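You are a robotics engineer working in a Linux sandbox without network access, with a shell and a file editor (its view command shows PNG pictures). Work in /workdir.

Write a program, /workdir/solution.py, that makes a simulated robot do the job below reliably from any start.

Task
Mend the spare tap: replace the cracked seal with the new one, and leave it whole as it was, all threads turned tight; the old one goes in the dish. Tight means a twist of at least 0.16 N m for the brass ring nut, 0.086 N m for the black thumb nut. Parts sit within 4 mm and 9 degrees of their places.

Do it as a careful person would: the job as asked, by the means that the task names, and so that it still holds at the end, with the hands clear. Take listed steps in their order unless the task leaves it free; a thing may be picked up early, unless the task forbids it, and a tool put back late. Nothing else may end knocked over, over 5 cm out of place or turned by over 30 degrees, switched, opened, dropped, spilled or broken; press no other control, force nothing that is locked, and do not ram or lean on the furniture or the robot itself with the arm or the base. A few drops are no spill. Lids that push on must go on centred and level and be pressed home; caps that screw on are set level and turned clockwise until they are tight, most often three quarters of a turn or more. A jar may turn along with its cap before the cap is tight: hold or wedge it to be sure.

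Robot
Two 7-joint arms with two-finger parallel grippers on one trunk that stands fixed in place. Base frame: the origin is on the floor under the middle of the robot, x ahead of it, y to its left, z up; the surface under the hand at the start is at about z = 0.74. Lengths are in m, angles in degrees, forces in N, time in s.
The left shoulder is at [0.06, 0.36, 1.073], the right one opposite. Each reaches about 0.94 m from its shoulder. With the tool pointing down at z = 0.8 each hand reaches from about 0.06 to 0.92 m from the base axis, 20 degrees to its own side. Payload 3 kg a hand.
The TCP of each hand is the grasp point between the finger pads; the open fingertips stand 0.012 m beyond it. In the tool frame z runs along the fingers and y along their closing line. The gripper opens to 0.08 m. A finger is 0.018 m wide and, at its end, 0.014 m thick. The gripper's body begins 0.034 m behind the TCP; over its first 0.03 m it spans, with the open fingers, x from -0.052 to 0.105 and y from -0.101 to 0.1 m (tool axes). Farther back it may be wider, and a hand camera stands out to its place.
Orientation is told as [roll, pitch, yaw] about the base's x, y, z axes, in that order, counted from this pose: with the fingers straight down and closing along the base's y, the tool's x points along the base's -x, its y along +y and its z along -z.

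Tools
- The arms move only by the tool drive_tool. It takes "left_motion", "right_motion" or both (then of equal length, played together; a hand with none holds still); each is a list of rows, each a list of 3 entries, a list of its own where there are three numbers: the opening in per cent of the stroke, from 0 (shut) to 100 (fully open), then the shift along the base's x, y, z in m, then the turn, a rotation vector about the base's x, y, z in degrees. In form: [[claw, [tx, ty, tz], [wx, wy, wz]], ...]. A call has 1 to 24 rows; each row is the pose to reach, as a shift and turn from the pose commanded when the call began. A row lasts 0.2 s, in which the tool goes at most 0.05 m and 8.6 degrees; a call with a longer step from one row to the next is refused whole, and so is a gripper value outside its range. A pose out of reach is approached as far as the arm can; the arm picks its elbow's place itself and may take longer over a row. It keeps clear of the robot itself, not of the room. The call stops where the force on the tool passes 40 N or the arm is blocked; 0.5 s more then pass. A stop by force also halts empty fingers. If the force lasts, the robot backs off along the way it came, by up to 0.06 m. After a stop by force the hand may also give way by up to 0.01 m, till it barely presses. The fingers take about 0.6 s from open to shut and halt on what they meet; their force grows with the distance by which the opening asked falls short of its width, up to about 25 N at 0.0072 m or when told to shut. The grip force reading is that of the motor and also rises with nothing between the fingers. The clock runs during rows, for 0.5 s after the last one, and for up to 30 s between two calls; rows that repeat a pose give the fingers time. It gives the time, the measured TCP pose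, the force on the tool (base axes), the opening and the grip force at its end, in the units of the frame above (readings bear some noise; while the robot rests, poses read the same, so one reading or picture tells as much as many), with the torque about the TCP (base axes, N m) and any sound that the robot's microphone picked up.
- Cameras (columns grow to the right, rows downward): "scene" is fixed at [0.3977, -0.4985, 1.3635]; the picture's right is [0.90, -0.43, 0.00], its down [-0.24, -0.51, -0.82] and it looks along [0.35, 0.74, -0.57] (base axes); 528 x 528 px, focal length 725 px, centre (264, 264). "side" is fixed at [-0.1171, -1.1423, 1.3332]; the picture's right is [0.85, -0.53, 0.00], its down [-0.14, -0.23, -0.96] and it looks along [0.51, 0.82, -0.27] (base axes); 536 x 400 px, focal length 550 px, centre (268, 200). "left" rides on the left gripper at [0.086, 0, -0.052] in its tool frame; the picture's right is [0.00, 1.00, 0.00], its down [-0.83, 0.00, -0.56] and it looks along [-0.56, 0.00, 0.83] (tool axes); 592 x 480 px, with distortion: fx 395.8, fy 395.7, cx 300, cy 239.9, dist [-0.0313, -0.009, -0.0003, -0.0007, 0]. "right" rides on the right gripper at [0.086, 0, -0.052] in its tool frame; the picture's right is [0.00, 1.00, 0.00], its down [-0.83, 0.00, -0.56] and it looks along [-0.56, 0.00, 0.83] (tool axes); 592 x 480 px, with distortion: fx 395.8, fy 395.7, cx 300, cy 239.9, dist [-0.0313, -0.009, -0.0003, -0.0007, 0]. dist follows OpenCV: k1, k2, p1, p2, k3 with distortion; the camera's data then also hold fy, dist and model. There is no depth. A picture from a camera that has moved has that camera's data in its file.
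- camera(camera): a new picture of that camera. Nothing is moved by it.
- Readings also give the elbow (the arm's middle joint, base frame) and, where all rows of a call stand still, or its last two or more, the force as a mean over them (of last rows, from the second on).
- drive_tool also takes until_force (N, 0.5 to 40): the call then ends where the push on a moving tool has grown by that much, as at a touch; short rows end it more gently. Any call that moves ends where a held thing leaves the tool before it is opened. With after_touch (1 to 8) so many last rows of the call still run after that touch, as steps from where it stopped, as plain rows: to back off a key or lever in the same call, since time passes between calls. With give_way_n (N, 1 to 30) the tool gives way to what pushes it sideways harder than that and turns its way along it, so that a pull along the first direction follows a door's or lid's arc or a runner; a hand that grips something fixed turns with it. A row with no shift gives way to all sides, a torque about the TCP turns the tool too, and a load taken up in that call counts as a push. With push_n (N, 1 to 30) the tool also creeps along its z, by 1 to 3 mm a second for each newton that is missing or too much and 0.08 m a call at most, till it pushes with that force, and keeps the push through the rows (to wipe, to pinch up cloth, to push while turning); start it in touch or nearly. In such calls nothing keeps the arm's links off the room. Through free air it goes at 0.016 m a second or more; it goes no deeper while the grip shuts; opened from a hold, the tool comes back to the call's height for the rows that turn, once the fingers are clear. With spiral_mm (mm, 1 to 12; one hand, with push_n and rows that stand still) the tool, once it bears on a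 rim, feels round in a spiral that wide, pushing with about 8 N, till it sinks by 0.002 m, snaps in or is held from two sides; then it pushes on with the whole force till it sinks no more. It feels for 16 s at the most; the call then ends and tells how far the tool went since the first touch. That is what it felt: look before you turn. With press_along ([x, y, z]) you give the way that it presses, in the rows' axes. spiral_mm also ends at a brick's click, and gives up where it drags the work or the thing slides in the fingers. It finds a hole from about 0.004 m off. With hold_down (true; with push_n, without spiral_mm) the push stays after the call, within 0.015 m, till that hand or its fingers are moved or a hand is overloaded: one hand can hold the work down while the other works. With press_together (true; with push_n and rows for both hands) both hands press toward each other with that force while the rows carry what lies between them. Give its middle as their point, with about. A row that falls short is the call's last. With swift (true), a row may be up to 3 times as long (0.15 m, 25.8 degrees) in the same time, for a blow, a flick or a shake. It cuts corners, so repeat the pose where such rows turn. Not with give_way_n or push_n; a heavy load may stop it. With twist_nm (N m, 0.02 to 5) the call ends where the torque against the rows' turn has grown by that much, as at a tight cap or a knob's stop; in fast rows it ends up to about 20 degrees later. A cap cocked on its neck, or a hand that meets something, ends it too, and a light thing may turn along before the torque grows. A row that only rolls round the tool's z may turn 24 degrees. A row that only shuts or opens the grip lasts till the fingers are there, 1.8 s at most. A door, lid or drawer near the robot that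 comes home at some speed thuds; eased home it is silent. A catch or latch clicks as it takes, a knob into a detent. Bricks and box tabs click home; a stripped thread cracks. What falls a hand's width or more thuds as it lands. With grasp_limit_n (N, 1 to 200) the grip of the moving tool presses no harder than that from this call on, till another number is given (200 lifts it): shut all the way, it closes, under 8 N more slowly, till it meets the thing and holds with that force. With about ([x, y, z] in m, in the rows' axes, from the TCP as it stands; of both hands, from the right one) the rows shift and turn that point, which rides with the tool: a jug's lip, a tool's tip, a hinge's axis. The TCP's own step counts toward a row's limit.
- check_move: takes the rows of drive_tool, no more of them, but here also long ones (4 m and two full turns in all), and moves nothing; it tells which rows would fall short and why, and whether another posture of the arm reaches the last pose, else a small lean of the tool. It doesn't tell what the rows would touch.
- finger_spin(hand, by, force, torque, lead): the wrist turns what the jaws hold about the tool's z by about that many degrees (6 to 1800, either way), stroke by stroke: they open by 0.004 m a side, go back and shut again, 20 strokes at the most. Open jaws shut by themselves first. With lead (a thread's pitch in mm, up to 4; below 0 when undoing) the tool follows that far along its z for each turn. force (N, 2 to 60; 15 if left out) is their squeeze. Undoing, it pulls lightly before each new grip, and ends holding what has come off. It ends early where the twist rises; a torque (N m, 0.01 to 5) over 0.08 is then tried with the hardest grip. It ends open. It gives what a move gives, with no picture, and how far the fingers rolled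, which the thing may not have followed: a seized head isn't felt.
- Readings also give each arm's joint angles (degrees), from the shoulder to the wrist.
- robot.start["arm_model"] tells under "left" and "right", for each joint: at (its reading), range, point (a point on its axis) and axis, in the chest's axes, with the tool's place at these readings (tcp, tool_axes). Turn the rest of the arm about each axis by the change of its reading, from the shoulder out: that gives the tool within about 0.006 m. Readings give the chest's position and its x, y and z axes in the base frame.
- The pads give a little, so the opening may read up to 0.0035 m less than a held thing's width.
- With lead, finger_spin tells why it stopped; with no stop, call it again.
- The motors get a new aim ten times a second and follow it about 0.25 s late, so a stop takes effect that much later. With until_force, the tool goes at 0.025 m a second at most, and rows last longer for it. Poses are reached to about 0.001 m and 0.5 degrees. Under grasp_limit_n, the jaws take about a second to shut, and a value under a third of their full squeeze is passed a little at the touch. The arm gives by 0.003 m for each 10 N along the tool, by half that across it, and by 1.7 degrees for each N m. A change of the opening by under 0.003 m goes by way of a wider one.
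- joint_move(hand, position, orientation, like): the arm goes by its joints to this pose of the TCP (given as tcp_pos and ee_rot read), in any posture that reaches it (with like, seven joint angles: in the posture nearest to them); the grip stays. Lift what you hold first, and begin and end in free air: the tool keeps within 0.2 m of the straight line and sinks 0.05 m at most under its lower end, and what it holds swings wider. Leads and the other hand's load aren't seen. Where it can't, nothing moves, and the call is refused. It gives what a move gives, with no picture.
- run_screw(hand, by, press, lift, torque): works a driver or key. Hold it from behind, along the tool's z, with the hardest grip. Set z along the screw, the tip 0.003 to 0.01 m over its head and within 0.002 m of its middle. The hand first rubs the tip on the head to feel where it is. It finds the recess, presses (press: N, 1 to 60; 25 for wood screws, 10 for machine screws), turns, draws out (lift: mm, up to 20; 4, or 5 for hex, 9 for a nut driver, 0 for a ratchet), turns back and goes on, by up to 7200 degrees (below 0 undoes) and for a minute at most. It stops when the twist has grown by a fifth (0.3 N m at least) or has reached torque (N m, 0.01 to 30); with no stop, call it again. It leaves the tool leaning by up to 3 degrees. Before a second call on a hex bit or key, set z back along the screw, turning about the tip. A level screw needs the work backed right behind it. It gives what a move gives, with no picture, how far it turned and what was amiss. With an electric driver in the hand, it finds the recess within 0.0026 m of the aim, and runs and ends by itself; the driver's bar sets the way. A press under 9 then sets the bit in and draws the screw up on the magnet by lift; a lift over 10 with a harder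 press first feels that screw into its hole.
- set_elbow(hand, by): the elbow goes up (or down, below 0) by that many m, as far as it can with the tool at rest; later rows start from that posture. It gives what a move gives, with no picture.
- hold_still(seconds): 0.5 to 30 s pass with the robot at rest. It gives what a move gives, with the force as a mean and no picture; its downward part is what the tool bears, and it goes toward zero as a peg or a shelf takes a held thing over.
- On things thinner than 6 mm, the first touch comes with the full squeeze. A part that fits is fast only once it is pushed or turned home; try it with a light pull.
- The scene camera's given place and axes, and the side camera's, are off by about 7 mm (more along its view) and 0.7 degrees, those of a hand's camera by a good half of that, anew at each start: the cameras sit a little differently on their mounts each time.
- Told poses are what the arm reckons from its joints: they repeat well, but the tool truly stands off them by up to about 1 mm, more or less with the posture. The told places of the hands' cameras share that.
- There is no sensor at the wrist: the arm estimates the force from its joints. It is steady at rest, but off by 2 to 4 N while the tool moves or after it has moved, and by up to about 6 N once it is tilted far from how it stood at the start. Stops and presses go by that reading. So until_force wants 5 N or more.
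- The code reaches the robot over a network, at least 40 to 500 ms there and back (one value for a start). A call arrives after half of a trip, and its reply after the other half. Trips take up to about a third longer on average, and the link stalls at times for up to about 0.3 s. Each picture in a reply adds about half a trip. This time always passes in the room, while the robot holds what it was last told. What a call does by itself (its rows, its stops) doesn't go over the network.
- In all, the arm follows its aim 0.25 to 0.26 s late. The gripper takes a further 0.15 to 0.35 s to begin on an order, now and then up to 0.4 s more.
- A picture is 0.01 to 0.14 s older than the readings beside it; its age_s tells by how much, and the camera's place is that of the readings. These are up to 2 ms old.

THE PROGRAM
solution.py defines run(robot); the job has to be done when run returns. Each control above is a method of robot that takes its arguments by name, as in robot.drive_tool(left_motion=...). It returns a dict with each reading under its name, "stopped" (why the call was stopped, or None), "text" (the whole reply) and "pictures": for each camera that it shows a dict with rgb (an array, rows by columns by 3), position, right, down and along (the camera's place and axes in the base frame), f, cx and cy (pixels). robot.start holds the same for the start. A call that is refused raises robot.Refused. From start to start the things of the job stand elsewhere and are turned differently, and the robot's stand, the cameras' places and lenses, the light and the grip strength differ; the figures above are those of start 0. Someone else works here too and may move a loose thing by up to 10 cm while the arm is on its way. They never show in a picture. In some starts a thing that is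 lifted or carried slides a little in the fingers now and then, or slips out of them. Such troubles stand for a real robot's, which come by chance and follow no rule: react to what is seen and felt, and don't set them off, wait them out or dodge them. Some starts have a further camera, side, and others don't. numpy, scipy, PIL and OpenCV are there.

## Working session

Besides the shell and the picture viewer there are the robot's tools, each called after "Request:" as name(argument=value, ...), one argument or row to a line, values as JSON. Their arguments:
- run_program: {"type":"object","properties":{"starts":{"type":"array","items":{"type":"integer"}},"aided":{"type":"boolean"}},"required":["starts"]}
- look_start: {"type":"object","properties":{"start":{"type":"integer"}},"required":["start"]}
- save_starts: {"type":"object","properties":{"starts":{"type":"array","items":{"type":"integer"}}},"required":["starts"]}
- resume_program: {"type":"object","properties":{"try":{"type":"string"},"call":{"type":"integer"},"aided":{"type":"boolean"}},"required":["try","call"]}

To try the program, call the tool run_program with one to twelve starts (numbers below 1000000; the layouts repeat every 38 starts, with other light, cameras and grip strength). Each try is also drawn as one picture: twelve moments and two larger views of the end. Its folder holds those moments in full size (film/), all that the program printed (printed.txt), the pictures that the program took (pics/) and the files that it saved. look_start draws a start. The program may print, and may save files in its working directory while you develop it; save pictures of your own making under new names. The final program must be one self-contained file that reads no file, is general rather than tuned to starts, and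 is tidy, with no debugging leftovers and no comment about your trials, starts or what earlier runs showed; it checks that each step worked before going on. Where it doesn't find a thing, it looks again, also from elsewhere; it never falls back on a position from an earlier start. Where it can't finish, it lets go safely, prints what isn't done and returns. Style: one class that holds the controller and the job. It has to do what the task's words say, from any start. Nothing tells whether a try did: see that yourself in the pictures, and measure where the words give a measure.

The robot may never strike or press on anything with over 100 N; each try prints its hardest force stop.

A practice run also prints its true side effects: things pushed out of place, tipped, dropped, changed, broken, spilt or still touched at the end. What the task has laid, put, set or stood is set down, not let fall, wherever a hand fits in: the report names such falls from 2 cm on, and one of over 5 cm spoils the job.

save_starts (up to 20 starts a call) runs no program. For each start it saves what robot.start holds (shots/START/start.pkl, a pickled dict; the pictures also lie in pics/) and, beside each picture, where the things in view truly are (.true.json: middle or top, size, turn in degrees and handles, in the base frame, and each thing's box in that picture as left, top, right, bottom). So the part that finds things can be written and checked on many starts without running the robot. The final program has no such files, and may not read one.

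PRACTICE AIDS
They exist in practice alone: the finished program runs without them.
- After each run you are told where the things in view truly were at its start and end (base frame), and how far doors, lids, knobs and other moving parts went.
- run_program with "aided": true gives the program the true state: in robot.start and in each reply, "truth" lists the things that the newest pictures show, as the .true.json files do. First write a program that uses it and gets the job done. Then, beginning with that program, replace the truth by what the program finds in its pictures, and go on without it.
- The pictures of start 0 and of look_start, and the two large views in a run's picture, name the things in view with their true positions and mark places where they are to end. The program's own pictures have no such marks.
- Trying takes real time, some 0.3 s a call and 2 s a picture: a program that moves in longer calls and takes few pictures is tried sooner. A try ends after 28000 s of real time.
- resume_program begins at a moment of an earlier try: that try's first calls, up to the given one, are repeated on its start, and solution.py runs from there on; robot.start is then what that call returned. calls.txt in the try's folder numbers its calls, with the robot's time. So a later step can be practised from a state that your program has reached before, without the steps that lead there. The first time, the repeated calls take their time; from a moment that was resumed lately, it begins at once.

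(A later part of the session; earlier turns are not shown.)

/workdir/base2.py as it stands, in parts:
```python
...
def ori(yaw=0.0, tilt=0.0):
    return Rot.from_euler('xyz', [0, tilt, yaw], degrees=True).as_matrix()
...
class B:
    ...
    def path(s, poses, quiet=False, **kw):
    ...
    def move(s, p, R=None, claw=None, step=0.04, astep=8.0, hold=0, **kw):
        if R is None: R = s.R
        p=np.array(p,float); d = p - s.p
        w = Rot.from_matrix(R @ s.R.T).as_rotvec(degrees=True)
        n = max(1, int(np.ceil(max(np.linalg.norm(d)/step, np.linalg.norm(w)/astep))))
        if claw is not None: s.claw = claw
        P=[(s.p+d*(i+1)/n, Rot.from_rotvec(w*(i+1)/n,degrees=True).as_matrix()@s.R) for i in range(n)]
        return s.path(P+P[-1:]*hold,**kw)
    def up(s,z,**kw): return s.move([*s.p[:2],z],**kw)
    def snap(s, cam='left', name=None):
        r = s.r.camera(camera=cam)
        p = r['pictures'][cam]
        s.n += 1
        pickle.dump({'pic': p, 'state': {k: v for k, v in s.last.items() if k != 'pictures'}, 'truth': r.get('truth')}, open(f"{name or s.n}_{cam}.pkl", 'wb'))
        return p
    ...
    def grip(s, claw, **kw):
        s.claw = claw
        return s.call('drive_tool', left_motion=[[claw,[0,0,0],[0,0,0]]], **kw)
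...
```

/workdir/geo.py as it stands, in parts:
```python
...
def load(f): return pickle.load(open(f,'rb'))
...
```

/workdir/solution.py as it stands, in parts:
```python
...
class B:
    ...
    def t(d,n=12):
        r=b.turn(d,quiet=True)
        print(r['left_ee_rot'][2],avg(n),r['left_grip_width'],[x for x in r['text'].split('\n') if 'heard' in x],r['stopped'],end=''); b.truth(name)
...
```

Request:
resume_program(
  try="runs/014_start1",
  call=133,
  aided=true,
)

```text
start 1: the program ran to its end; ended at 912 s after 211 calls; force stops 0; side effects: none; picture: runs/022_start1/film.png
truly, at the start (base frame, m): new seal middle [0.685, 0.039, 0.744], turned -109.0 degrees; swivel spout middle [0.759, 0.063, 0.814], turned -125.0 degrees; chrome handle middle [0.761, 0.115, 0.858], turned -90.0 degrees; brass ring nut middle [0.795, 0.115, 0.832], turned -90.0 degrees; chrome dome middle [0.795, 0.115, 0.845], turned -90.0 degrees; black thumb nut middle [0.795, 0.115, 0.871], turned -90.0 degrees; cracked seal middle [0.795, 0.115, 0.775], turned -90.0 degrees; dish inside top [0.705, 0.261, 0.744], turned -68.0 degrees; short siphon middle [0.76, -0.17, 0.827], turned -90.0 degrees; air valve middle [0.64, -0.19, 0.756], turned -90.0 degrees; wooden valve holder middle [0.64, -0.19, 0.748], turned -90.0 degrees; pump chamber middle [0.725, -0.27, 0.764], turned -90.0 degrees; neck gasket middle [0.635, -0.285, 0.747], turned -90.0 degrees; wooden siphon holder middle [0.76, -0.17, 0.77], turned -90.0 degrees; dish middle [0.705, 0.261, 0.751], turned -68.0 degrees; small pump flask middle [0.76, -0.423, 0.817], turned -90.0 degrees
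truly, at the end (base frame, m): new seal middle [0.685, 0.039, 0.744], turned -109.0 degrees; swivel spout middle [0.759, 0.063, 0.814], turned -125.0 degrees; chrome handle middle [0.686, 0.38, 0.746], turned -90.0 degrees; brass ring nut middle [0.795, 0.115, 0.832], turned -2.0 degrees; chrome dome middle [0.8, 0.38, 0.746], turned -90.0 degrees; black thumb nut middle [0.619, 0.13, 0.747], turned -108.0 degrees; cracked seal middle [0.795, 0.115, 0.775], turned -90.0 degrees; dish inside top [0.705, 0.261, 0.744], turned -68.0 degrees; dish middle [0.705, 0.261, 0.751], turned -68.0 degrees; tap leaflet middle [0.95, 0.245, 0.883], turned -93.0 degrees; short siphon middle [0.76, -0.17, 0.827], turned -90.0 degrees; air valve middle [0.64, -0.19, 0.756], turned -90.0 degrees; wooden valve holder middle [0.64, -0.19, 0.748], turned -90.0 degrees; neck gasket middle [0.635, -0.285, 0.747], turned -90.0 degrees; pump chamber middle [0.725, -0.27, 0.764], turned -90.0 degrees; wooden siphon holder middle [0.76, -0.17, 0.77], turned -90.0 degrees
q=[13.1, 53.1, 9.0, 59.6, -7.5, 68.0, -48.3] stop=None
[671.6] move: p=[0.7953, 0.1146, 0.9201] r=[-0.4, 0.0, 5.0] F=[1.0, 0.2, 1.8] T=[0.18, -0.16, 0.02] w=0.0678 gf=0.2 q=[19.9, 52.5, -2.5, 60.5, 2.6, 67.0, 22.3] stop=None
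[673.8] move: p=[0.7952, 0.1145, 0.8417] r=[-0.4, 0.0, 4.9] F=[-0.4, -0.1, 1.9] T=[0.1, -0.25, 0.05] w=0.0678 gf=0.1 q=[19.7, 58.5, -2.2, 61.3, 2.7, 60.0, 22.1] stop=None
open 0.072 +- 0.012
[689.2] drive_tool: p=[0.7952, 0.1151, 0.8417] r=[-0.3, 0.0, 4.9] F=[-0.5, 0.4, 1.8] T=[0.06, -0.36, 0.01] w=0.0513 gf=21.7 q=[19.8, 58.5, -2.3, 61.4, 2.6, 60.0, 22.1] stop=None
4.9 0.007 +- 0.008 0.0513 [] None     T brass ring nut [0.795, 0.115, 0.832] 5.0 0 [0.826, 0.838]
65.1 0.306 +- 0.004 0.0513 [] None     T brass ring nut [0.795, 0.115, 0.832] 65.0 0 [0.826, 0.838]
44.8 -0.024 +- 0.003 0.0513 [] None     T brass ring nut [0.795, 0.115, 0.832] 45.0 0 [0.826, 0.838]
29.9 -0.074 +- 0.006 0.0513 [] None     T brass ring nut [0.795, 0.115, 0.832] 30.0 0 [0.826, 0.838]
20.0 0.019 +- 0.002 0.0513 [] None     T brass ring nut [0.795, 0.115, 0.832] 20.0 0 [0.826, 0.838]
10.1 0.172 +- 0.004 0.0513 [] None     T brass ring nut [0.795, 0.115, 0.832] 10.0 0 [0.826, 0.838]
5.4 0.304 +- 0.015 0.0513 [] None     T brass ring nut [0.795, 0.115, 0.832] 5.0 0 [0.826, 0.838]
-0.7 0.041 +- 0.022 0.0513 [] None     T brass ring nut [0.795, 0.115, 0.832] -1.0 0 [0.826, 0.838]
-6.9 0.049 +- 0.008 0.0513 [] None     T brass ring nut [0.795, 0.115, 0.832] -2.0 0 [0.826, 0.838]
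-12.9 0.120 +- 0.002 0.0505 [] None     T brass ring nut [0.795, 0.115, 0.832] -2.0 0 [0.826, 0.838]
-19.4 -0.194 +- 0.008 0.049 [] None     T brass ring nut [0.795, 0.115, 0.832] -2.0 0 [0.826, 0.838]
-25.5 -0.136 +- 0.003 0.0462 [] None     T brass ring nut [0.795, 0.115, 0.832] -2.0 0 [0.826, 0.838]
-31.1 0.089 +- 0.004 0.0445 [] None     T brass ring nut [0.795, 0.115, 0.832] -2.0 0 [0.826, 0.838]
-35.6 0.821 +- 0.017 0.0454 [] None     T brass ring nut [0.795, 0.115, 0.832] -2.0 0 [0.826, 0.838]
-41.6 0.869 +- 0.037 0.0479 [] None     T brass ring nut [0.795, 0.115, 0.832] -2.0 0 [0.826, 0.838]
-47.7 0.665 +- 0.026 0.0496 [] None     T brass ring nut [0.795, 0.115, 0.832] -2.0 0 [0.826, 0.838]
-54.3 0.107 +- 0.005 0.0512 [] None     T brass ring nut [0.795, 0.115, 0.832] -2.0 0 [0.826, 0.838]
[898.0] drive_tool: p=[0.7935, 0.1184, 0.8415] r=[-0.6, 0.2, -54.7] F=[0.3, -1.1, 2.2] T=[0.41, -0.03, 0.07] w=0.068 gf=0.0 q=[13.3, 58.5, 7.9, 61.7, -7.3, 60.7, -33.6] stop=None
open 0.093 +- 0.010
```

```bash
cd /workdir; cat runs/021_start1/printed.txt runs/022_start1/printed.txt | sed 's/ q=\[[^]]*\]//; s/black thumb nut//' | cut -c1-130
```

```text
[1014.4] move: p=[0.7957, 0.1144, 0.9197] r=[-0.1, 0.1, 0.1] F=[0.8, -0.9, 1.7] T=[0.48, 0.02, -0.08] w=0.0399 gf=0.0 stop=None
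[1015.4] move: p=[0.7959, 0.1151, 0.8791] r=[-0.1, 0.2, -0.1] F=[0.0, -0.8, 1.4] T=[0.29, -0.04, 0.17] w=0.0399 gf=0.2 stop=None
open 0.142 +- 0.011
[1030.5] drive_tool: p=[0.7959, 0.1152, 0.8789] r=[-0.1, 0.2, -0.1] F=[-1.0, -0.2, 1.8] T=[0.22, -0.02, 0.19] w=0.0202 gf=22.4 sto
49.9 -0.002 +- 0.028 0.0202 [] None     T  [0.795, 0.115, 0.871] 64.0 0 [0.864, 0.878]
34.7 0.021 +- 0.016 0.0202 [] None     T  [0.795, 0.115, 0.871] 49.0 0 [0.864, 0.878]
20.2 0.126 +- 0.014 0.0202 [] None     T  [0.795, 0.115, 0.871] 34.0 0 [0.864, 0.878]
9.8 0.019 +- 0.025 0.0202 [] None     T  [0.795, 0.115, 0.871] 23.0 0 [0.864, 0.878]
4.9 0.072 +- 0.020 0.0202 [] None     T  [0.795, 0.115, 0.871] 18.0 0 [0.864, 0.878]
0.1 0.024 +- 0.018 0.0202 [] None     T  [0.795, 0.115, 0.871] 13.0 0 [0.864, 0.878]
-3.8 0.118 +- 0.022 0.0202 [] None     T  [0.795, 0.115, 0.871] 9.0 0 [0.864, 0.878]
-7.9 0.114 +- 0.020 0.0202 [] None     T  [0.795, 0.115, 0.871] 6.0 0 [0.864, 0.878]
-11.7 0.000 +- 0.023 0.0204 [] None     T  [0.795, 0.115, 0.871] 5.0 0 [0.864, 0.878]
-27.2 0.039 +- 0.018 0.0201 [] None     T  [0.795, 0.115, 0.871] 5.0 0 [0.864, 0.878]
-41.8 0.158 +- 0.018 0.0201 [] None     T  [0.795, 0.115, 0.871] -1.0 0 [0.864, 0.878]
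[1194.8] drive_tool: p=[0.796, 0.1152, 0.8788] r=[-0.2, 0.4, -42.0] F=[0.4, -1.2, 1.7] T=[0.16, 0.0, 0.05] w=0.0401 gf=0.1 stop=No
open 0.047 +- 0.008
[666.1] drive_tool: p=[0.7957, 0.1152, 0.9198] r=[-1.1, 0.3, -144.7] F=[-0.3, -1.8, 3.5] T=[0.27, -0.2, 0.22] w=0.0678 gf=0.1 stop
[668.8] move: p=[0.7954, 0.1147, 0.9203] r=[-0.4, -0.1, -69.7] F=[1.0, 2.1, 2.4] T=[-0.02, -0.11, 0.02] w=0.0678 gf=0.1 stop=None
[671.6] move: p=[0.7953, 0.1146, 0.9201] r=[-0.4, 0.0, 5.0] F=[1.0, 0.2, 1.8] T=[0.18, -0.16, 0.02] w=0.0678 gf=0.2 stop=None
[673.8] move: p=[0.7952, 0.1145, 0.8417] r=[-0.4, 0.0, 4.9] F=[-0.4, -0.1, 1.9] T=[0.1, -0.25, 0.05] w=0.0678 gf=0.1 stop=None
open 0.072 +- 0.012
[689.2] drive_tool: p=[0.7952, 0.1151, 0.8417] r=[-0.3, 0.0, 4.9] F=[-0.5, 0.4, 1.8] T=[0.06, -0.36, 0.01] w=0.0513 gf=21.7 stop=N
4.9 0.007 +- 0.008 0.0513 [] None     T brass ring nut [0.795, 0.115, 0.832] 5.0 0 [0.826, 0.838]
65.1 0.306 +- 0.004 0.0513 [] None     T brass ring nut [0.795, 0.115, 0.832] 65.0 0 [0.826, 0.838]
44.8 -0.024 +- 0.003 0.0513 [] None     T brass ring nut [0.795, 0.115, 0.832] 45.0 0 [0.826, 0.838]
29.9 -0.074 +- 0.006 0.0513 [] None     T brass ring nut [0.795, 0.115, 0.832] 30.0 0 [0.826, 0.838]
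20.0 0.019 +- 0.002 0.0513 [] None     T brass ring nut [0.795, 0.115, 0.832] 20.0 0 [0.826, 0.838]
10.1 0.172 +- 0.004 0.0513 [] None     T brass ring nut [0.795, 0.115, 0.832] 10.0 0 [0.826, 0.838]
5.4 0.304 +- 0.015 0.0513 [] None     T brass ring nut [0.795, 0.115, 0.832] 5.0 0 [0.826, 0.838]
-0.7 0.041 +- 0.022 0.0513 [] None     T brass ring nut [0.795, 0.115, 0.832] -1.0 0 [0.826, 0.838]
-6.9 0.049 +- 0.008 0.0513 [] None     T brass ring nut [0.795, 0.115, 0.832] -2.0 0 [0.826, 0.838]
-12.9 0.120 +- 0.002 0.0505 [] None     T brass ring nut [0.795, 0.115, 0.832] -2.0 0 [0.826, 0.838]
-19.4 -0.194 +- 0.008 0.049 [] None     T brass ring nut [0.795, 0.115, 0.832] -2.0 0 [0.826, 0.838]
-25.5 -0.136 +- 0.003 0.0462 [] None     T brass ring nut [0.795, 0.115, 0.832] -2.0 0 [0.826, 0.838]
-31.1 0.089 +- 0.004 0.0445 [] None     T brass ring nut [0.795, 0.115, 0.832] -2.0 0 [0.826, 0.838]
-35.6 0.821 +- 0.017 0.0454 [] None     T brass ring nut [0.795, 0.115, 0.832] -2.0 0 [0.826, 0.838]
-41.6 0.869 +- 0.037 0.0479 [] None     T brass ring nut [0.795, 0.115, 0.832] -2.0 0 [0.826, 0.838]
-47.7 0.665 +- 0.026 0.0496 [] None     T brass ring nut [0.795, 0.115, 0.832] -2.0 0 [0.826, 0.838]
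-54.3 0.107 +- 0.005 0.0512 [] None     T brass ring nut [0.795, 0.115, 0.832] -2.0 0 [0.826, 0.838]
[898.0] drive_tool: p=[0.7935, 0.1184, 0.8415] r=[-0.6, 0.2, -54.7] F=[0.3, -1.1, 2.2] T=[0.41, -0.03, 0.07] w=0.068 gf=0.0 stop=N
open 0.093 +- 0.010
```

```bash
cd /workdir; python3 - <<'EOF'
import pickle,numpy as np
L=[];R=[]
for s in range(38):
    st=pickle.load(open(f'shots/{s}/start.pkl','rb')); L.append(st['left_tcp_pos']+st['left_ee_rot']); R.append(st['right_tcp_pos']+st['right_ee_rot'])
print(np.min(L,0),np.max(L,0)); print(np.min(R,0),np.max(R,0))
print([ (round(pickle.load(open(f'shots/{s}/start.pkl','rb'))['pictures']['left']['f'])) for s in range(38)])
EOF
cat > e19.py <<'EOF'
def run(robot):
    b = B(robot)
    p=np.array(robot.start['right_tcp_pos']); d=np.array([0.45,-0.42,1.12])-p
    b.last=robot.drive_tool(right_motion=[[100,(d*(i+1)/10).tolist(),[0,0,0]] for i in range(10)])
    b.move([0.58,0.2,1.05],ori(0)); b.snap()
    T=robot.camera(camera='left')['truth']; T=T['things'] if isinstance(T,dict) else T
    A=np.array([[t['centre'] for t in T if 'seal' in t['name'] and 'crack' in t['name'] or 'dome' in t['name'] or 'handle'==t['name']][0][i] for i in (0,1)]+[0])
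    def go(p,yaw):
        global Y
        n=max(int(np.ceil(abs(yaw-Y)/8)),int(np.ceil(np.linalg.norm(p-b.p)/0.04)),1)
        b.path([(b.p+(p-b.p)*(i+1)/n,ori(Y+(yaw-Y)*(i+1)/n)) for i in range(n)]); Y=yaw
    def roll(yaw):
        global Y
        n=int(np.ceil(abs(yaw-Y)/23)); b.path([(b.p,ori(Y+(yaw-Y)*(i+1)/n)) for i in range(n)]); Y=yaw
    go(A+[-0.17,0.28,1.0],0); b.snap(); go(A+[-0.17,-0.1,1.0],0); b.snap()
    go(A+[-0.03,0,0.99],0); b.snap()
    go(A+[0,0,0.905],0); b.snap(); roll(75); b.snap(); roll(-90); b.snap(); roll(-180); b.snap()
    go(A+[-0.03,0,0.99],-180); b.snap(); roll(-90); b.snap()
    b.grip(0); go(A+[0,0,0.9],-90); b.up(0.885,step=0.002,until_force=5); b.up(0.9); b.grip(45); b.up(0.879); b.grip(0); b.grip(45); roll(-180); b.grip(0); b.snap(); b.grip(45); b.up(0.92)
Y=0
EOF
cat base2.py e19.py > solution.py
```

```text
[ 0.405   0.2278  1.0647 -0.1    -0.1    -0.1   ] [0.6197 0.4225 1.1614 0.1    0.1    0.2   ]
[ 0.4053 -0.2244  1.0534 -0.3    -0.1    -0.2   ] [ 0.6818 -0.0048  1.1633  0.3     0.2     0.1   ]
[396, 396, 396, 396, 396, 396, 396, 396, 396, 396, 396, 396, 396, 396, 396, 396, 396, 396, 396, 396, 396, 396, 396, 396, 396, 396, 396, 396, 396, 396, 396, 396, 396, 396, 396, 396, 396, 396]
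```

Request:
run_program(
  starts=[0,4,11,12,24,31,36,23,9,20],
  aided=true,
)

```text
start 0: the program ran to its end; ended at 40 s after 35 calls; force stops 0; side effects: none; picture: runs/023_start0/film.png
truly, at the start (base frame, m): new seal middle [0.781, -0.02, 0.744], turned -22.0 degrees; swivel spout middle [0.759, 0.063, 0.814], turned -125.0 degrees; chrome handle middle [0.761, 0.115, 0.858], turned -90.0 degrees; brass ring nut middle [0.795, 0.115, 0.832], turned -90.0 degrees; chrome dome middle [0.795, 0.115, 0.845], turned -90.0 degrees; black thumb nut middle [0.795, 0.115, 0.871], turned -90.0 degrees; cracked seal middle [0.795, 0.115, 0.775], turned -90.0 degrees; dish inside top [0.776, 0.256, 0.744], turned -88.0 degrees; short siphon middle [0.76, -0.17, 0.827], turned -90.0 degrees; air valve middle [0.64, -0.19, 0.756], turned -90.0 degrees; wooden valve holder middle [0.64, -0.19, 0.748], turned -90.0 degrees; wooden siphon holder middle [0.76, -0.17, 0.77], turned -90.0 degrees; pump chamber middle [0.725, -0.27, 0.764], turned -90.0 degrees; neck gasket middle [0.635, -0.285, 0.747], turned -90.0 degrees; dish middle [0.776, 0.256, 0.751], turned -88.0 degrees
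truly, at the end (base frame, m): new seal middle [0.781, -0.02, 0.744], turned -22.0 degrees; swivel spout middle [0.759, 0.063, 0.814], turned -125.0 degrees; chrome handle middle [0.761, 0.115, 0.858], turned -90.0 degrees; brass ring nut middle [0.795, 0.115, 0.832], turned -90.0 degrees; chrome dome middle [0.795, 0.115, 0.845], turned -90.0 degrees; black thumb nut middle [0.795, 0.115, 0.871], turned -90.0 degrees; cracked seal middle [0.795, 0.115, 0.775], turned -90.0 degrees; dish inside top [0.776, 0.256, 0.744], turned -88.0 degrees; tap leaflet middle [0.955, 0.198, 0.883], turned -90.0 degrees; dish middle [0.776, 0.256, 0.751], turned -88.0 degrees; short siphon middle [0.76, -0.17, 0.827], turned -90.0 degrees; wooden siphon holder middle [0.76, -0.17, 0.77], turned -90.0 degrees; air valve middle [0.64, -0.19, 0.756], turned -90.0 degrees; wooden valve holder middle [0.64, -0.19, 0.748], turned -90.0 degrees; flask leaflet middle [0.957, -0.245, 0.883], turned -90.0 degrees; flask spout middle [0.616, -0.405, 0.751], turned -170.0 degrees
truly, parts that move: door lever turns from 0 (shut) to 40 (open) degrees: -0 at the start, -0 to -0 on the way, -0 at the end
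[-5.2, 47.2, 38.3, 68.9, -28.5, 72.8, -147.9] stop=None
[22.8] move: p=[0.7648, 0.1146, 0.9903] r=[0.0, 0.1, -89.6] F=[0.1, -0.8, 0.2] T=[0.05, 0.02, 0.06] w=0.08 gf=0.0 q=[3.7, 43.4, 23.5, 69.3, -17.0, 70.6, -62.5] stop=None
[24.7] drive_tool: p=[0.7648, 0.1149, 0.9898] r=[0.0, 0.0, -89.9] F=[1.2, -0.3, -1.1] T=[-0.06, 0.15, 0.1] w=0.0 gf=20.0 q=[3.6, 43.4, 23.7, 69.4, -17.0, 70.5, -62.8] stop=None
[26.0] move: p=[0.7948, 0.1146, 0.9002] r=[0.0, -0.1, -89.9] F=[-0.2, -0.8, -0.3] T=[-0.05, 0.11, 0.06] w=0.0 gf=19.5 q=[6.1, 55.8, 21.1, 60.4, -18.8, 66.8, -63.9] stop=None
[28.4] move: p=[0.7945, 0.1148, 0.8902] r=[0.0, 0.0, -89.9] F=[0.6, 1.1, -0.7] T=[-0.22, 0.08, 0.15] w=0.0 gf=19.7 q=[6.2, 56.4, 20.9, 60.9, -19.0, 65.8, -63.7] stop=stopped in row 8 (left hand): the force on the tool changed by as much as was asked; the commanded pose now lies on the row's line, as far along as the tool got
[29.3] move: p=[0.7945, 0.1144, 0.9] r=[0.0, -0.1, -89.9] F=[1.2, -1.9, -1.6] T=[0.13, 0.17, 0.1] w=0.0 gf=19.8 q=[6.1, 55.6, 21.0, 60.8, -18.8, 66.5, -63.8] stop=None
[30.5] drive_tool: p=[0.7945, 0.1145, 0.8999] r=[0.0, -0.1, -89.9] F=[1.1, -1.8, -1.5] T=[0.13, 0.15, 0.09] w=0.036 gf=0.0 q=[6.1, 55.6, 21.0, 60.8, -18.8, 66.6, -63.8] stop=None
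[31.6] move: p=[0.7948, 0.1152, 0.8786] r=[0.0, 0.0, -89.9] F=[2.5, -0.4, -1.3] T=[-0.01, 0.19, 0.2] w=0.036 gf=0.1 q=[6.2, 57.1, 20.6, 61.2, -19.1, 64.7, -63.7] stop=None
[33.0] drive_tool: p=[0.7951, 0.1153, 0.8785] r=[0.0, -0.1, -89.9] F=[4.8, -0.8, -1.7] T=[-0.07, 0.21, 0.18] w=0.0198 gf=25.0 q=[6.2, 57.3, 20.6, 61.0, -19.1, 64.8, -63.7] stop=None
[34.3] drive_tool: p=[0.7951, 0.1153, 0.8784] r=[0.0, -0.1, -89.9] F=[1.5, -0.7, -2.0] T=[-0.05, 0.12, 0.15] w=0.0358 gf=0.1 q=[6.3, 57.3, 20.6, 60.9, -19.1, 64.8, -63.7] stop=None
[35.8] move: p=[0.795, 0.1156, 0.8788] r=[-0.1, 0.3, 179.6] F=[1.0, -1.4, -0.1] T=[0.11, 0.1, 0.11] w=0.0358 gf=0.0 q=[-0.5, 60.1, 33.0, 60.8, -31.1, 66.8, -149.7] stop=None
[37.0] drive_tool: p=[0.795, 0.1154, 0.8788] r=[-0.1, 0.3, -180.0] F=[0.6, -0.5, 1.4] T=[0.08, 0.19, 0.11] w=0.0204 gf=25.1 q=[-0.4, 60.1, 32.9, 60.8, -31.0, 66.8, -149.3] stop=None
[38.4] drive_tool: p=[0.7949, 0.1154, 0.8788] r=[-0.1, 0.3, -180.0] F=[2.7, -1.1, -0.1] T=[0.02, 0.28, 0.09] w=0.0362 gf=0.0 q=[-0.4, 60.0, 32.9, 60.8, -31.0, 66.8, -149.3] stop=None
[39.5] move: p=[0.7951, 0.1151, 0.9194] r=[0.0, 0.3, -180.0] F=[1.0, 0.2, -2.6] T=[-0.07, 0.1, 0.07] w=0.0362 gf=0.0 q=[-0.5, 57.2, 33.7, 59.9, -29.8, 70.3, -149.8] stop=None

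start 4: the program ran to its end; ended at 41 s after 35 calls; force stops 0; side effects: none; picture: runs/023_start4/film.png
truly, at the start (base frame, m): new seal middle [0.677, 0.325, 0.744], turned 15.0 degrees; swivel spout middle [0.759, 0.113, 0.814], turned -125.0 degrees; chrome handle middle [0.761, 0.165, 0.858], turned -90.0 degrees; brass ring nut middle [0.795, 0.165, 0.832], turned -90.0 degrees; chrome dome middle [0.795, 0.165, 0.845], turned -90.0 degrees; black thumb nut middle [0.795, 0.165, 0.871], turned -90.0 degrees; cracked seal middle [0.795, 0.165, 0.775], turned -90.0 degrees; dish inside top [0.796, 0.308, 0.744], turned -88.0 degrees; short siphon middle [0.76, -0.12, 0.827], turned -90.0 degrees; air valve middle [0.64, -0.14, 0.756], turned -90.0 degrees; door lever middle [0.489, 0.822, 1.021], turned to -0.0 degrees (shut 0.0, open 40.0); wooden valve holder middle [0.64, -0.14, 0.748], turned -90.0 degrees; neck gasket middle [0.635, -0.235, 0.747], turned -90.0 degrees; pump chamber middle [0.725, -0.22, 0.764], turned -90.0 degrees; dish middle [0.796, 0.308, 0.751], turned -88.0 degrees; wooden siphon holder middle [0.76, -0.12, 0.77], turned -90.0 degrees
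truly, at the end (base frame, m): new seal middle [0.677, 0.325, 0.744], turned 15.0 degrees; swivel spout middle [0.759, 0.113, 0.814], turned -125.0 degrees; chrome handle middle [0.761, 0.165, 0.858], turned -90.0 degrees; brass ring nut middle [0.795, 0.165, 0.832], turned -90.0 degrees; chrome dome middle [0.795, 0.165, 0.845], turned -90.0 degrees; black thumb nut middle [0.795, 0.165, 0.871], turned -90.0 degrees; cracked seal middle [0.795, 0.165, 0.775], turned -90.0 degrees; dish inside top [0.796, 0.308, 0.744], turned -88.0 degrees; tap leaflet middle [0.936, 0.248, 0.883], turned -90.0 degrees; dish middle [0.796, 0.308, 0.751], turned -88.0 degrees; short siphon middle [0.76, -0.12, 0.827], turned -90.0 degrees; wooden siphon holder middle [0.76, -0.12, 0.77], turned -90.0 degrees; air valve middle [0.64, -0.14, 0.756], turned -90.0 degrees; wooden valve holder middle [0.64, -0.14, 0.748], turned -90.0 degrees; flask leaflet middle [0.957, -0.195, 0.883], turned -90.0 degrees; flask spout middle [0.616, -0.355, 0.751], turned -170.0 degrees
truly, parts that move: door lever turns from 0 (shut) to 40 (open) degrees: -0 at the start, -0 to -0 on the way, -0 at the end
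6, -30.9, 71.5, -149.5] stop=None
[24.9] move: p=[0.7644, 0.1655, 0.9904] r=[0.1, 0.0, -89.6] F=[-0.2, 0.2, -0.9] T=[-0.16, 0.16, 0.09] w=0.08 gf=0.1 q=[-5.4, 41.0, 29.7, 75.4, -20.4, 68.7, -64.1] stop=None
[26.9] drive_tool: p=[0.7647, 0.1651, 0.9902] r=[0.0, 0.0, -89.9] F=[0.7, 1.1, -1.3] T=[-0.36, 0.17, -0.05] w=0.0 gf=31.9 q=[-5.4, 41.2, 29.8, 75.2, -20.5, 68.9, -64.4] stop=None
[28.2] move: p=[0.7949, 0.1653, 0.9006] r=[-0.1, 0.0, -89.9] F=[0.4, -0.2, -0.9] T=[-0.16, -0.05, 0.08] w=0.0 gf=32.2 q=[-2.0, 53.0, 26.4, 67.5, -23.1, 64.6, -64.9] stop=None
[30.5] move: p=[0.7946, 0.1658, 0.8899] r=[0.0, 0.0, -89.9] F=[0.1, -0.4, 0.9] T=[0.04, -0.03, 0.12] w=0.0 gf=33.1 q=[-1.9, 53.7, 26.1, 67.8, -23.3, 63.5, -64.8] stop=stopped in row 8 (left hand): the force on the tool changed by as much as was asked; the commanded pose now lies on the row's line, as far along as the tool got
[31.3] move: p=[0.7948, 0.1655, 0.8997] r=[0.0, -0.1, -89.9] F=[0.6, -0.2, -1.3] T=[-0.06, 0.05, 0.02] w=0.0 gf=32.5 q=[-2.0, 52.9, 26.3, 67.6, -23.0, 64.4, -65.0] stop=None
[32.5] drive_tool: p=[0.7948, 0.1652, 0.9001] r=[0.0, -0.1, -89.9] F=[0.7, -0.1, -0.9] T=[-0.1, 0.01, 0.03] w=0.036 gf=0.1 q=[-2.0, 52.9, 26.3, 67.6, -23.0, 64.4, -64.9] stop=None
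[33.5] move: p=[0.7949, 0.1651, 0.8788] r=[0.0, -0.1, -89.9] F=[1.4, -0.1, -1.1] T=[0.05, 0.21, 0.07] w=0.036 gf=0.0 q=[-1.7, 54.6, 25.7, 67.8, -23.4, 62.5, -64.8] stop=None
[34.7] drive_tool: p=[0.7949, 0.1654, 0.8788] r=[0.0, -0.1, -89.9] F=[1.4, 0.3, -1.1] T=[0.06, 0.1, -0.01] w=0.0196 gf=42.0 q=[-1.7, 54.6, 25.7, 67.9, -23.4, 62.5, -64.7] stop=None
[35.9] drive_tool: p=[0.7949, 0.1653, 0.8787] r=[0.0, -0.1, -89.9] F=[0.8, 0.2, -0.8] T=[-0.01, 0.07, 0.04] w=0.0355 gf=0.1 q=[-1.7, 54.5, 25.7, 67.9, -23.4, 62.4, -64.7] stop=None
[37.4] move: p=[0.794, 0.1656, 0.8783] r=[-0.1, 0.2, 179.6] F=[0.1, 0.3, -0.8] T=[-0.04, 0.02, -0.08] w=0.0355 gf=0.0 q=[-8.9, 58.1, 38.0, 67.7, -35.3, 65.1, -150.3] stop=None
[38.6] drive_tool: p=[0.7953, 0.1653, 0.8788] r=[0.0, 0.3, -179.7] F=[-0.3, 0.8, -1.1] T=[-0.41, -0.05, -0.18] w=0.0201 gf=42.0 q=[-8.7, 58.3, 37.8, 67.3, -35.1, 65.2, -149.9] stop=None
[39.9] drive_tool: p=[0.7953, 0.1652, 0.8788] r=[0.1, 0.2, -179.7] F=[0.0, 0.3, -0.9] T=[-0.11, 0.1, -0.08] w=0.0362 gf=0.1 q=[-8.7, 58.3, 37.9, 67.3, -35.1, 65.1, -149.9] stop=None
[41.1] move: p=[0.795, 0.1656, 0.9195] r=[0.1, 0.2, -179.7] F=[-0.1, 1.2, -1.2] T=[-0.21, 0.14, -0.02] w=0.0362 gf=0.1 q=[-9.1, 55.2, 38.9, 66.7, -33.6, 68.6, -150.5] stop=None

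start 11: the program ran to its end; ended at 48 s after 35 calls; force stops 0; side effects: none; picture: runs/023_start11/film.png
truly, at the start (base frame, m): new seal middle [0.641, 0.006, 0.744], turned 87.0 degrees; swivel spout middle [0.759, 0.063, 0.814], turned -125.0 degrees; chrome handle middle [0.761, 0.115, 0.858], turned -90.0 degrees; brass ring nut middle [0.795, 0.115, 0.832], turned -90.0 degrees; chrome dome middle [0.795, 0.115, 0.845], turned -90.0 degrees; black thumb nut middle [0.795, 0.115, 0.871], turned -90.0 degrees; cracked seal middle [0.795, 0.115, 0.775], turned -90.0 degrees; dish inside top [0.664, 0.128, 0.744], turned 163.0 degrees; short siphon middle [0.76, -0.17, 0.827], turned -90.0 degrees; air valve middle [0.64, -0.19, 0.756], turned -90.0 degrees; wooden valve holder middle [0.64, -0.19, 0.748], turned -90.0 degrees; wooden siphon holder middle [0.76, -0.17, 0.77], turned -90.0 degrees; pump chamber middle [0.725, -0.27, 0.764], turned -90.0 degrees; neck gasket middle [0.635, -0.285, 0.747], turned -90.0 degrees; dish middle [0.664, 0.128, 0.751], turned 163.0 degrees; flask leaflet middle [0.957, -0.245, 0.883], turned -90.0 degrees
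truly, at the end (base frame, m): new seal middle [0.641, 0.006, 0.744], turned 87.0 degrees; swivel spout middle [0.759, 0.063, 0.814], turned -125.0 degrees; chrome handle middle [0.761, 0.115, 0.858], turned -90.0 degrees; brass ring nut middle [0.795, 0.115, 0.832], turned -90.0 degrees; chrome dome middle [0.795, 0.115, 0.845], turned -90.0 degrees; black thumb nut middle [0.795, 0.115, 0.871], turned -90.0 degrees; cracked seal middle [0.795, 0.115, 0.775], turned -90.0 degrees; dish inside top [0.664, 0.128, 0.744], turned 163.0 degrees; tap leaflet middle [0.94, 0.245, 0.883], turned -88.0 degrees; dish middle [0.664, 0.128, 0.751], turned 163.0 degrees; short siphon middle [0.76, -0.17, 0.827], turned -90.0 degrees; wooden siphon holder middle [0.76, -0.17, 0.77], turned -90.0 degrees; air valve middle [0.64, -0.19, 0.756], turned -90.0 degrees; wooden valve holder middle [0.64, -0.19, 0.748], turned -90.0 degrees; flask leaflet middle [0.957, -0.245, 0.883], turned -90.0 degrees; flask spout middle [0.616, -0.405, 0.751], turned -170.0 degrees
truly, parts that move: door lever turns from 0 (shut) to 40 (open) degrees: -0 at the start, -0 to -0 on the way, -0 at the end
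gf=0.0 q=[-4.8, 47.1, 37.6, 68.8, -27.9, 72.8, -148.1] stop=None
[27.3] move: p=[0.765, 0.1151, 0.9904] r=[0.0, 0.0, -89.4] F=[0.4, 0.0, -2.7] T=[-0.06, 0.15, 0.02] w=0.08 gf=0.0 q=[4.1, 43.3, 22.8, 69.3, -16.3, 70.5, -62.7] stop=None
[29.8] drive_tool: p=[0.7649, 0.1149, 0.9904] r=[0.0, 0.0, -90.0] F=[0.1, -0.2, -2.6] T=[-0.12, 0.13, -0.03] w=0.0 gf=18.4 q=[4.1, 43.3, 22.9, 69.3, -16.5, 70.6, -63.2] stop=None
[31.3] move: p=[0.7948, 0.1148, 0.9007] r=[0.0, 0.0, -90.0] F=[-0.9, -0.7, -2.6] T=[0.02, -0.03, -0.04] w=0.0 gf=19.0 q=[6.5, 55.6, 20.5, 60.6, -18.3, 66.7, -64.2] stop=None
[33.8] move: p=[0.7948, 0.1151, 0.8912] r=[0.0, 0.1, -90.0] F=[0.0, -2.4, -0.3] T=[0.32, 0.03, 0.09] w=0.0 gf=18.6 q=[6.5, 56.2, 20.3, 60.9, -18.4, 65.8, -64.1] stop=stopped in row 8 (left hand): the force on the tool changed by as much as was asked; the commanded pose now lies on the row's line, as far along as the tool got
[34.8] move: p=[0.7948, 0.1152, 0.9] r=[0.0, 0.0, -90.0] F=[3.3, -0.9, -2.9] T=[0.09, 0.28, 0.01] w=0.0 gf=18.7 q=[6.5, 55.5, 20.4, 60.8, -18.3, 66.6, -64.2] stop=None
[36.4] drive_tool: p=[0.7946, 0.115, 0.9] r=[0.0, 0.0, -90.0] F=[2.4, -0.8, -2.3] T=[0.08, 0.24, 0.03] w=0.0361 gf=0.0 q=[6.5, 55.6, 20.4, 60.7, -18.3, 66.6, -64.2] stop=None
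[37.7] move: p=[0.7947, 0.1148, 0.8789] r=[0.0, 0.0, -90.0] F=[1.0, 0.0, -1.4] T=[-0.09, 0.18, 0.02] w=0.0361 gf=0.1 q=[6.6, 57.1, 20.0, 61.1, -18.6, 64.7, -64.0] stop=None
[39.2] drive_tool: p=[0.7953, 0.1152, 0.8791] r=[0.1, 0.0, -90.0] F=[5.3, 0.0, -2.4] T=[-0.17, 0.28, 0.06] w=0.0198 gf=23.5 q=[6.6, 57.1, 20.0, 61.0, -18.6, 64.6, -64.0] stop=None
[40.8] drive_tool: p=[0.7953, 0.1152, 0.8791] r=[0.1, 0.0, -90.0] F=[1.3, -0.1, -2.9] T=[-0.06, 0.27, 0.03] w=0.0359 gf=0.1 q=[6.6, 57.2, 20.0, 61.0, -18.6, 64.6, -64.0] stop=None
[42.4] move: p=[0.795, 0.1149, 0.8796] r=[-0.2, 0.1, 179.4] F=[-0.4, -0.8, -1.6] T=[0.09, 0.08, 0.03] w=0.0359 gf=0.1 q=[0.0, 60.2, 32.4, 60.2, -30.6, 67.2, -150.1] stop=None
[44.1] drive_tool: p=[0.7951, 0.1153, 0.8796] r=[-0.2, 0.1, 179.9] F=[0.6, 1.9, -2.8] T=[-0.14, 0.07, 0.0] w=0.0202 gf=24.6 q=[0.1, 60.1, 32.3, 60.2, -30.5, 67.3, -149.7] stop=None
[46.1] drive_tool: p=[0.7949, 0.1145, 0.8786] r=[-0.3, 0.0, 179.9] F=[0.2, 0.7, -2.9] T=[-0.08, 0.13, 0.0] w=0.0363 gf=0.0 q=[0.1, 60.2, 32.3, 60.1, -30.5, 67.2, -149.6] stop=None
[47.4] move: p=[0.7949, 0.115, 0.9202] r=[-0.3, 0.1, 179.9] F=[0.8, -0.2, -2.8] T=[0.08, 0.13, 0.0] w=0.0363 gf=0.1 q=[0.0, 57.2, 33.1, 59.3, -29.4, 70.8, -150.2] stop=None

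start 12: the program ran to its end; ended at 55 s after 35 calls; force stops 0; side effects: none; picture: runs/023_start12/film.png
truly, at the start (base frame, m): new seal middle [0.648, 0.192, 0.744], turned 140.0 degrees; swivel spout middle [0.759, 0.163, 0.814], turned -125.0 degrees; chrome handle middle [0.761, 0.215, 0.858], turned -90.0 degrees; brass ring nut middle [0.795, 0.215, 0.832], turned -90.0 degrees; chrome dome middle [0.795, 0.215, 0.845], turned -90.0 degrees; black thumb nut middle [0.795, 0.215, 0.871], turned -90.0 degrees; cracked seal middle [0.795, 0.215, 0.775], turned -90.0 degrees; dish inside top [0.688, 0.368, 0.744], turned -72.0 degrees; short siphon middle [0.76, -0.07, 0.827], turned -90.0 degrees; air valve middle [0.64, -0.09, 0.756], turned -90.0 degrees; wooden valve holder middle [0.64, -0.09, 0.748], turned -90.0 degrees; neck gasket middle [0.635, -0.185, 0.747], turned -90.0 degrees; pump chamber middle [0.725, -0.17, 0.764], turned -90.0 degrees; wooden siphon holder middle [0.76, -0.07, 0.77], turned -90.0 degrees
truly, at the end (base frame, m): new seal middle [0.648, 0.192, 0.744], turned 140.0 degrees; swivel spout middle [0.759, 0.163, 0.814], turned -125.0 degrees; chrome handle middle [0.761, 0.215, 0.858], turned -90.0 degrees; brass ring nut middle [0.795, 0.215, 0.832], turned -90.0 degrees; chrome dome middle [0.795, 0.215, 0.845], turned -90.0 degrees; black thumb nut middle [0.795, 0.215, 0.871], turned -90.0 degrees; cracked seal middle [0.795, 0.215, 0.775], turned -90.0 degrees; dish inside top [0.688, 0.368, 0.744], turned -72.0 degrees; tap leaflet middle [0.952, 0.375, 0.883], turned -91.0 degrees; dish middle [0.688, 0.368, 0.751], turned -72.0 degrees; short siphon middle [0.76, -0.07, 0.827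], turned -90.0 degrees; wooden siphon holder middle [0.76, -0.07, 0.77], turned -90.0 degrees; air valve middle [0.64, -0.09, 0.756], turned -90.0 degrees; wooden valve holder middle [0.64, -0.09, 0.748], turned -90.0 degrees; flask leaflet middle [0.957, -0.145, 0.883], turned -90.0 degrees; flask spout middle [0.616, -0.305, 0.751], turned -170.0 degrees
truly, parts that move: door lever turns from 0 (shut) to 40 (open) degrees: -0 at the start, -0 to -0 on the way, -0 at the end
.1, 42.7, 41.9, 78.8, -29.0, 69.3, -153.7] stop=None
[33.5] move: p=[0.766, 0.2149, 0.9902] r=[0.2, 0.2, -89.5] F=[0.6, -0.2, -2.1] T=[0.08, 0.04, -0.17] w=0.08 gf=0.0 q=[-7.7, 37.9, 26.3, 79.4, -17.5, 66.6, -68.7] stop=None
[36.1] drive_tool: p=[0.7658, 0.2144, 0.9902] r=[0.2, 0.2, -90.0] F=[0.4, 0.0, -1.8] T=[0.02, 0.01, -0.12] w=0.0 gf=22.5 q=[-7.7, 37.9, 26.4, 79.4, -17.6, 66.6, -69.2] stop=None
[38.4] move: p=[0.7952, 0.2153, 0.8998] r=[0.2, 0.2, -90.0] F=[0.4, 0.3, 0.4] T=[0.03, 0.11, -0.12] w=0.0 gf=21.6 q=[-4.8, 49.6, 23.4, 72.7, -20.4, 61.6, -69.2] stop=None
[40.9] move: p=[0.7951, 0.2154, 0.89] r=[0.1, 0.2, -90.0] F=[0.4, 0.3, 0.9] T=[0.08, -0.02, -0.15] w=0.0 gf=21.6 q=[-4.7, 50.3, 23.1, 72.8, -20.5, 60.8, -69.1] stop=stopped in row 8 (left hand): the force on the tool changed by as much as was asked; the commanded pose now lies on the row's line, as far along as the tool got
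[42.1] move: p=[0.7949, 0.2153, 0.8998] r=[0.2, 0.2, -90.0] F=[1.0, -0.8, -1.0] T=[0.13, 0.1, -0.03] w=0.0 gf=22.1 q=[-4.8, 49.5, 23.3, 72.7, -20.3, 61.6, -69.2] stop=None
[43.8] drive_tool: p=[0.7949, 0.2153, 0.9] r=[0.2, 0.2, -90.0] F=[1.2, -0.7, -0.7] T=[0.1, 0.08, 0.0] w=0.036 gf=0.1 q=[-4.8, 49.5, 23.3, 72.7, -20.3, 61.6, -69.2] stop=None
[45.0] move: p=[0.7949, 0.2149, 0.879] r=[0.1, 0.2, -90.0] F=[0.8, -1.0, 0.3] T=[0.07, 0.11, -0.08] w=0.036 gf=0.0 q=[-4.5, 51.1, 22.8, 73.0, -20.7, 59.8, -69.0] stop=None
[46.5] drive_tool: p=[0.7947, 0.215, 0.8792] r=[0.1, 0.2, -90.0] F=[-0.4, -1.0, 1.3] T=[0.11, 0.04, -0.03] w=0.0196 gf=27.7 q=[-4.5, 51.1, 22.8, 72.9, -20.7, 59.8, -69.0] stop=None
[48.1] drive_tool: p=[0.7947, 0.215, 0.8792] r=[0.1, 0.2, -90.0] F=[0.9, -1.4, 0.3] T=[0.17, 0.07, -0.07] w=0.0356 gf=0.1 q=[-4.5, 51.1, 22.8, 72.9, -20.7, 59.9, -69.0] stop=None
[49.8] move: p=[0.7949, 0.2145, 0.8787] r=[-0.1, 0.0, 179.6] F=[0.3, -1.4, -0.8] T=[0.12, 0.08, -0.11] w=0.0356 gf=0.1 q=[-12.8, 55.3, 36.2, 71.9, -33.1, 63.1, -154.1] stop=None
[51.1] drive_tool: p=[0.7953, 0.2146, 0.8786] r=[0.0, 0.0, 180.0] F=[0.7, -2.0, -0.2] T=[0.16, 0.05, -0.05] w=0.0204 gf=28.1 q=[-12.8, 55.4, 36.2, 71.8, -33.0, 63.1, -153.8] stop=None
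[53.3] drive_tool: p=[0.7954, 0.2154, 0.8787] r=[0.0, 0.0, 180.0] F=[0.2, -0.7, 0.4] T=[0.05, 0.08, -0.15] w=0.0362 gf=0.0 q=[-12.8, 55.4, 36.2, 71.8, -33.0, 63.1, -153.9] stop=None
[54.6] move: p=[0.7951, 0.2156, 0.9199] r=[0.1, 0.0, 180.0] F=[-0.1, 0.3, -1.8] T=[-0.03, 0.01, -0.04] w=0.0362 gf=0.1 q=[-13.3, 52.2, 37.3, 71.2, -31.4, 66.6, -154.6] stop=None

start 24: the program ran to its end; ended at 39 s after 35 calls; force stops 0; side effects: none; picture: runs/023_start24/film.png
truly, at the start (base frame, m): new seal middle [0.744, -0.083, 0.744], turned -39.0 degrees; swivel spout middle [0.759, 0.063, 0.814], turned -125.0 degrees; chrome handle middle [0.761, 0.115, 0.858], turned -90.0 degrees; brass ring nut middle [0.795, 0.115, 0.832], turned -90.0 degrees; chrome dome middle [0.795, 0.115, 0.845], turned -90.0 degrees; black thumb nut middle [0.795, 0.115, 0.871], turned -90.0 degrees; cracked seal middle [0.795, 0.115, 0.775], turned -90.0 degrees; dish inside top [0.644, 0.169, 0.744], turned 62.0 degrees; short siphon middle [0.76, -0.17, 0.827], turned -90.0 degrees; air valve middle [0.64, -0.19, 0.756], turned -90.0 degrees; neck gasket middle [0.635, -0.285, 0.747], turned -90.0 degrees; wooden valve holder middle [0.64, -0.19, 0.748], turned -90.0 degrees; pump chamber middle [0.725, -0.27, 0.764], turned -90.0 degrees; small pump flask middle [0.76, -0.424, 0.817], turned -90.0 degrees; flask spout middle [0.616, -0.405, 0.751], turned -170.0 degrees; wooden siphon holder middle [0.76, -0.17, 0.77], turned -90.0 degrees
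truly, at the end (base frame, m): new seal middle [0.744, -0.083, 0.744], turned -39.0 degrees; swivel spout middle [0.759, 0.063, 0.814], turned -125.0 degrees; chrome handle middle [0.761, 0.115, 0.858], turned -90.0 degrees; brass ring nut middle [0.795, 0.115, 0.832], turned -90.0 degrees; chrome dome middle [0.795, 0.115, 0.845], turned -90.0 degrees; black thumb nut middle [0.795, 0.115, 0.871], turned -90.0 degrees; cracked seal middle [0.795, 0.115, 0.775], turned -90.0 degrees; dish inside top [0.644, 0.169, 0.744], turned 62.0 degrees; tap leaflet middle [0.944, 0.223, 0.883], turned -89.0 degrees; dish middle [0.644, 0.169, 0.751], turned 62.0 degrees; short siphon middle [0.76, -0.17, 0.827], turned -90.0 degrees; wooden siphon holder middle [0.76, -0.17, 0.77], turned -90.0 degrees; air valve middle [0.64, -0.19, 0.756], turned -90.0 degrees; wooden valve holder middle [0.64, -0.19, 0.748], turned -90.0 degrees; flask leaflet middle [0.956, -0.245, 0.883], turned -90.0 degrees; flask spout middle [0.616, -0.405, 0.751], turned -170.0 degrees
truly, parts that move: door lever turns from 0 (shut) to 40 (open) degrees: -0 at the start, -0 to -0 on the way, -0 at the end
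0.1 q=[-5.0, 46.9, 37.6, 69.1, -27.7, 72.6, -148.2] stop=None
[23.6] move: p=[0.7654, 0.1156, 0.9899] r=[0.1, 0.1, -89.7] F=[1.1, -1.9, 0.7] T=[0.03, 0.23, 0.05] w=0.0801 gf=0.1 q=[4.2, 43.3, 22.7, 69.3, -16.4, 70.4, -63.0] stop=None
[25.1] drive_tool: p=[0.7652, 0.1156, 0.9897] r=[0.0, 0.0, -89.8] F=[1.6, -2.2, 0.4] T=[0.1, 0.34, 0.09] w=0.0 gf=22.1 q=[4.1, 43.3, 22.8, 69.4, -16.4, 70.4, -63.1] stop=None
[26.5] move: p=[0.7948, 0.1155, 0.9002] r=[0.0, 0.0, -89.8] F=[1.1, -2.9, -1.1] T=[0.14, 0.14, 0.01] w=0.0 gf=21.7 q=[6.4, 55.4, 20.4, 60.9, -18.2, 66.5, -64.0] stop=None
[28.7] move: p=[0.7944, 0.1156, 0.8903] r=[0.0, 0.0, -89.8] F=[1.0, -3.7, 1.3] T=[0.23, 0.21, 0.09] w=0.0 gf=21.9 q=[6.5, 56.1, 20.2, 61.2, -18.3, 65.5, -64.0] stop=stopped in row 8 (left hand): the force on the tool changed by as much as was asked; the commanded pose now lies on the row's line, as far along as the tool got
[29.5] move: p=[0.7948, 0.1155, 0.8994] r=[0.0, 0.0, -89.8] F=[-0.9, -3.4, -0.3] T=[0.14, 0.03, 0.04] w=0.0 gf=22.1 q=[6.5, 55.5, 20.3, 60.9, -18.2, 66.4, -64.1] stop=None
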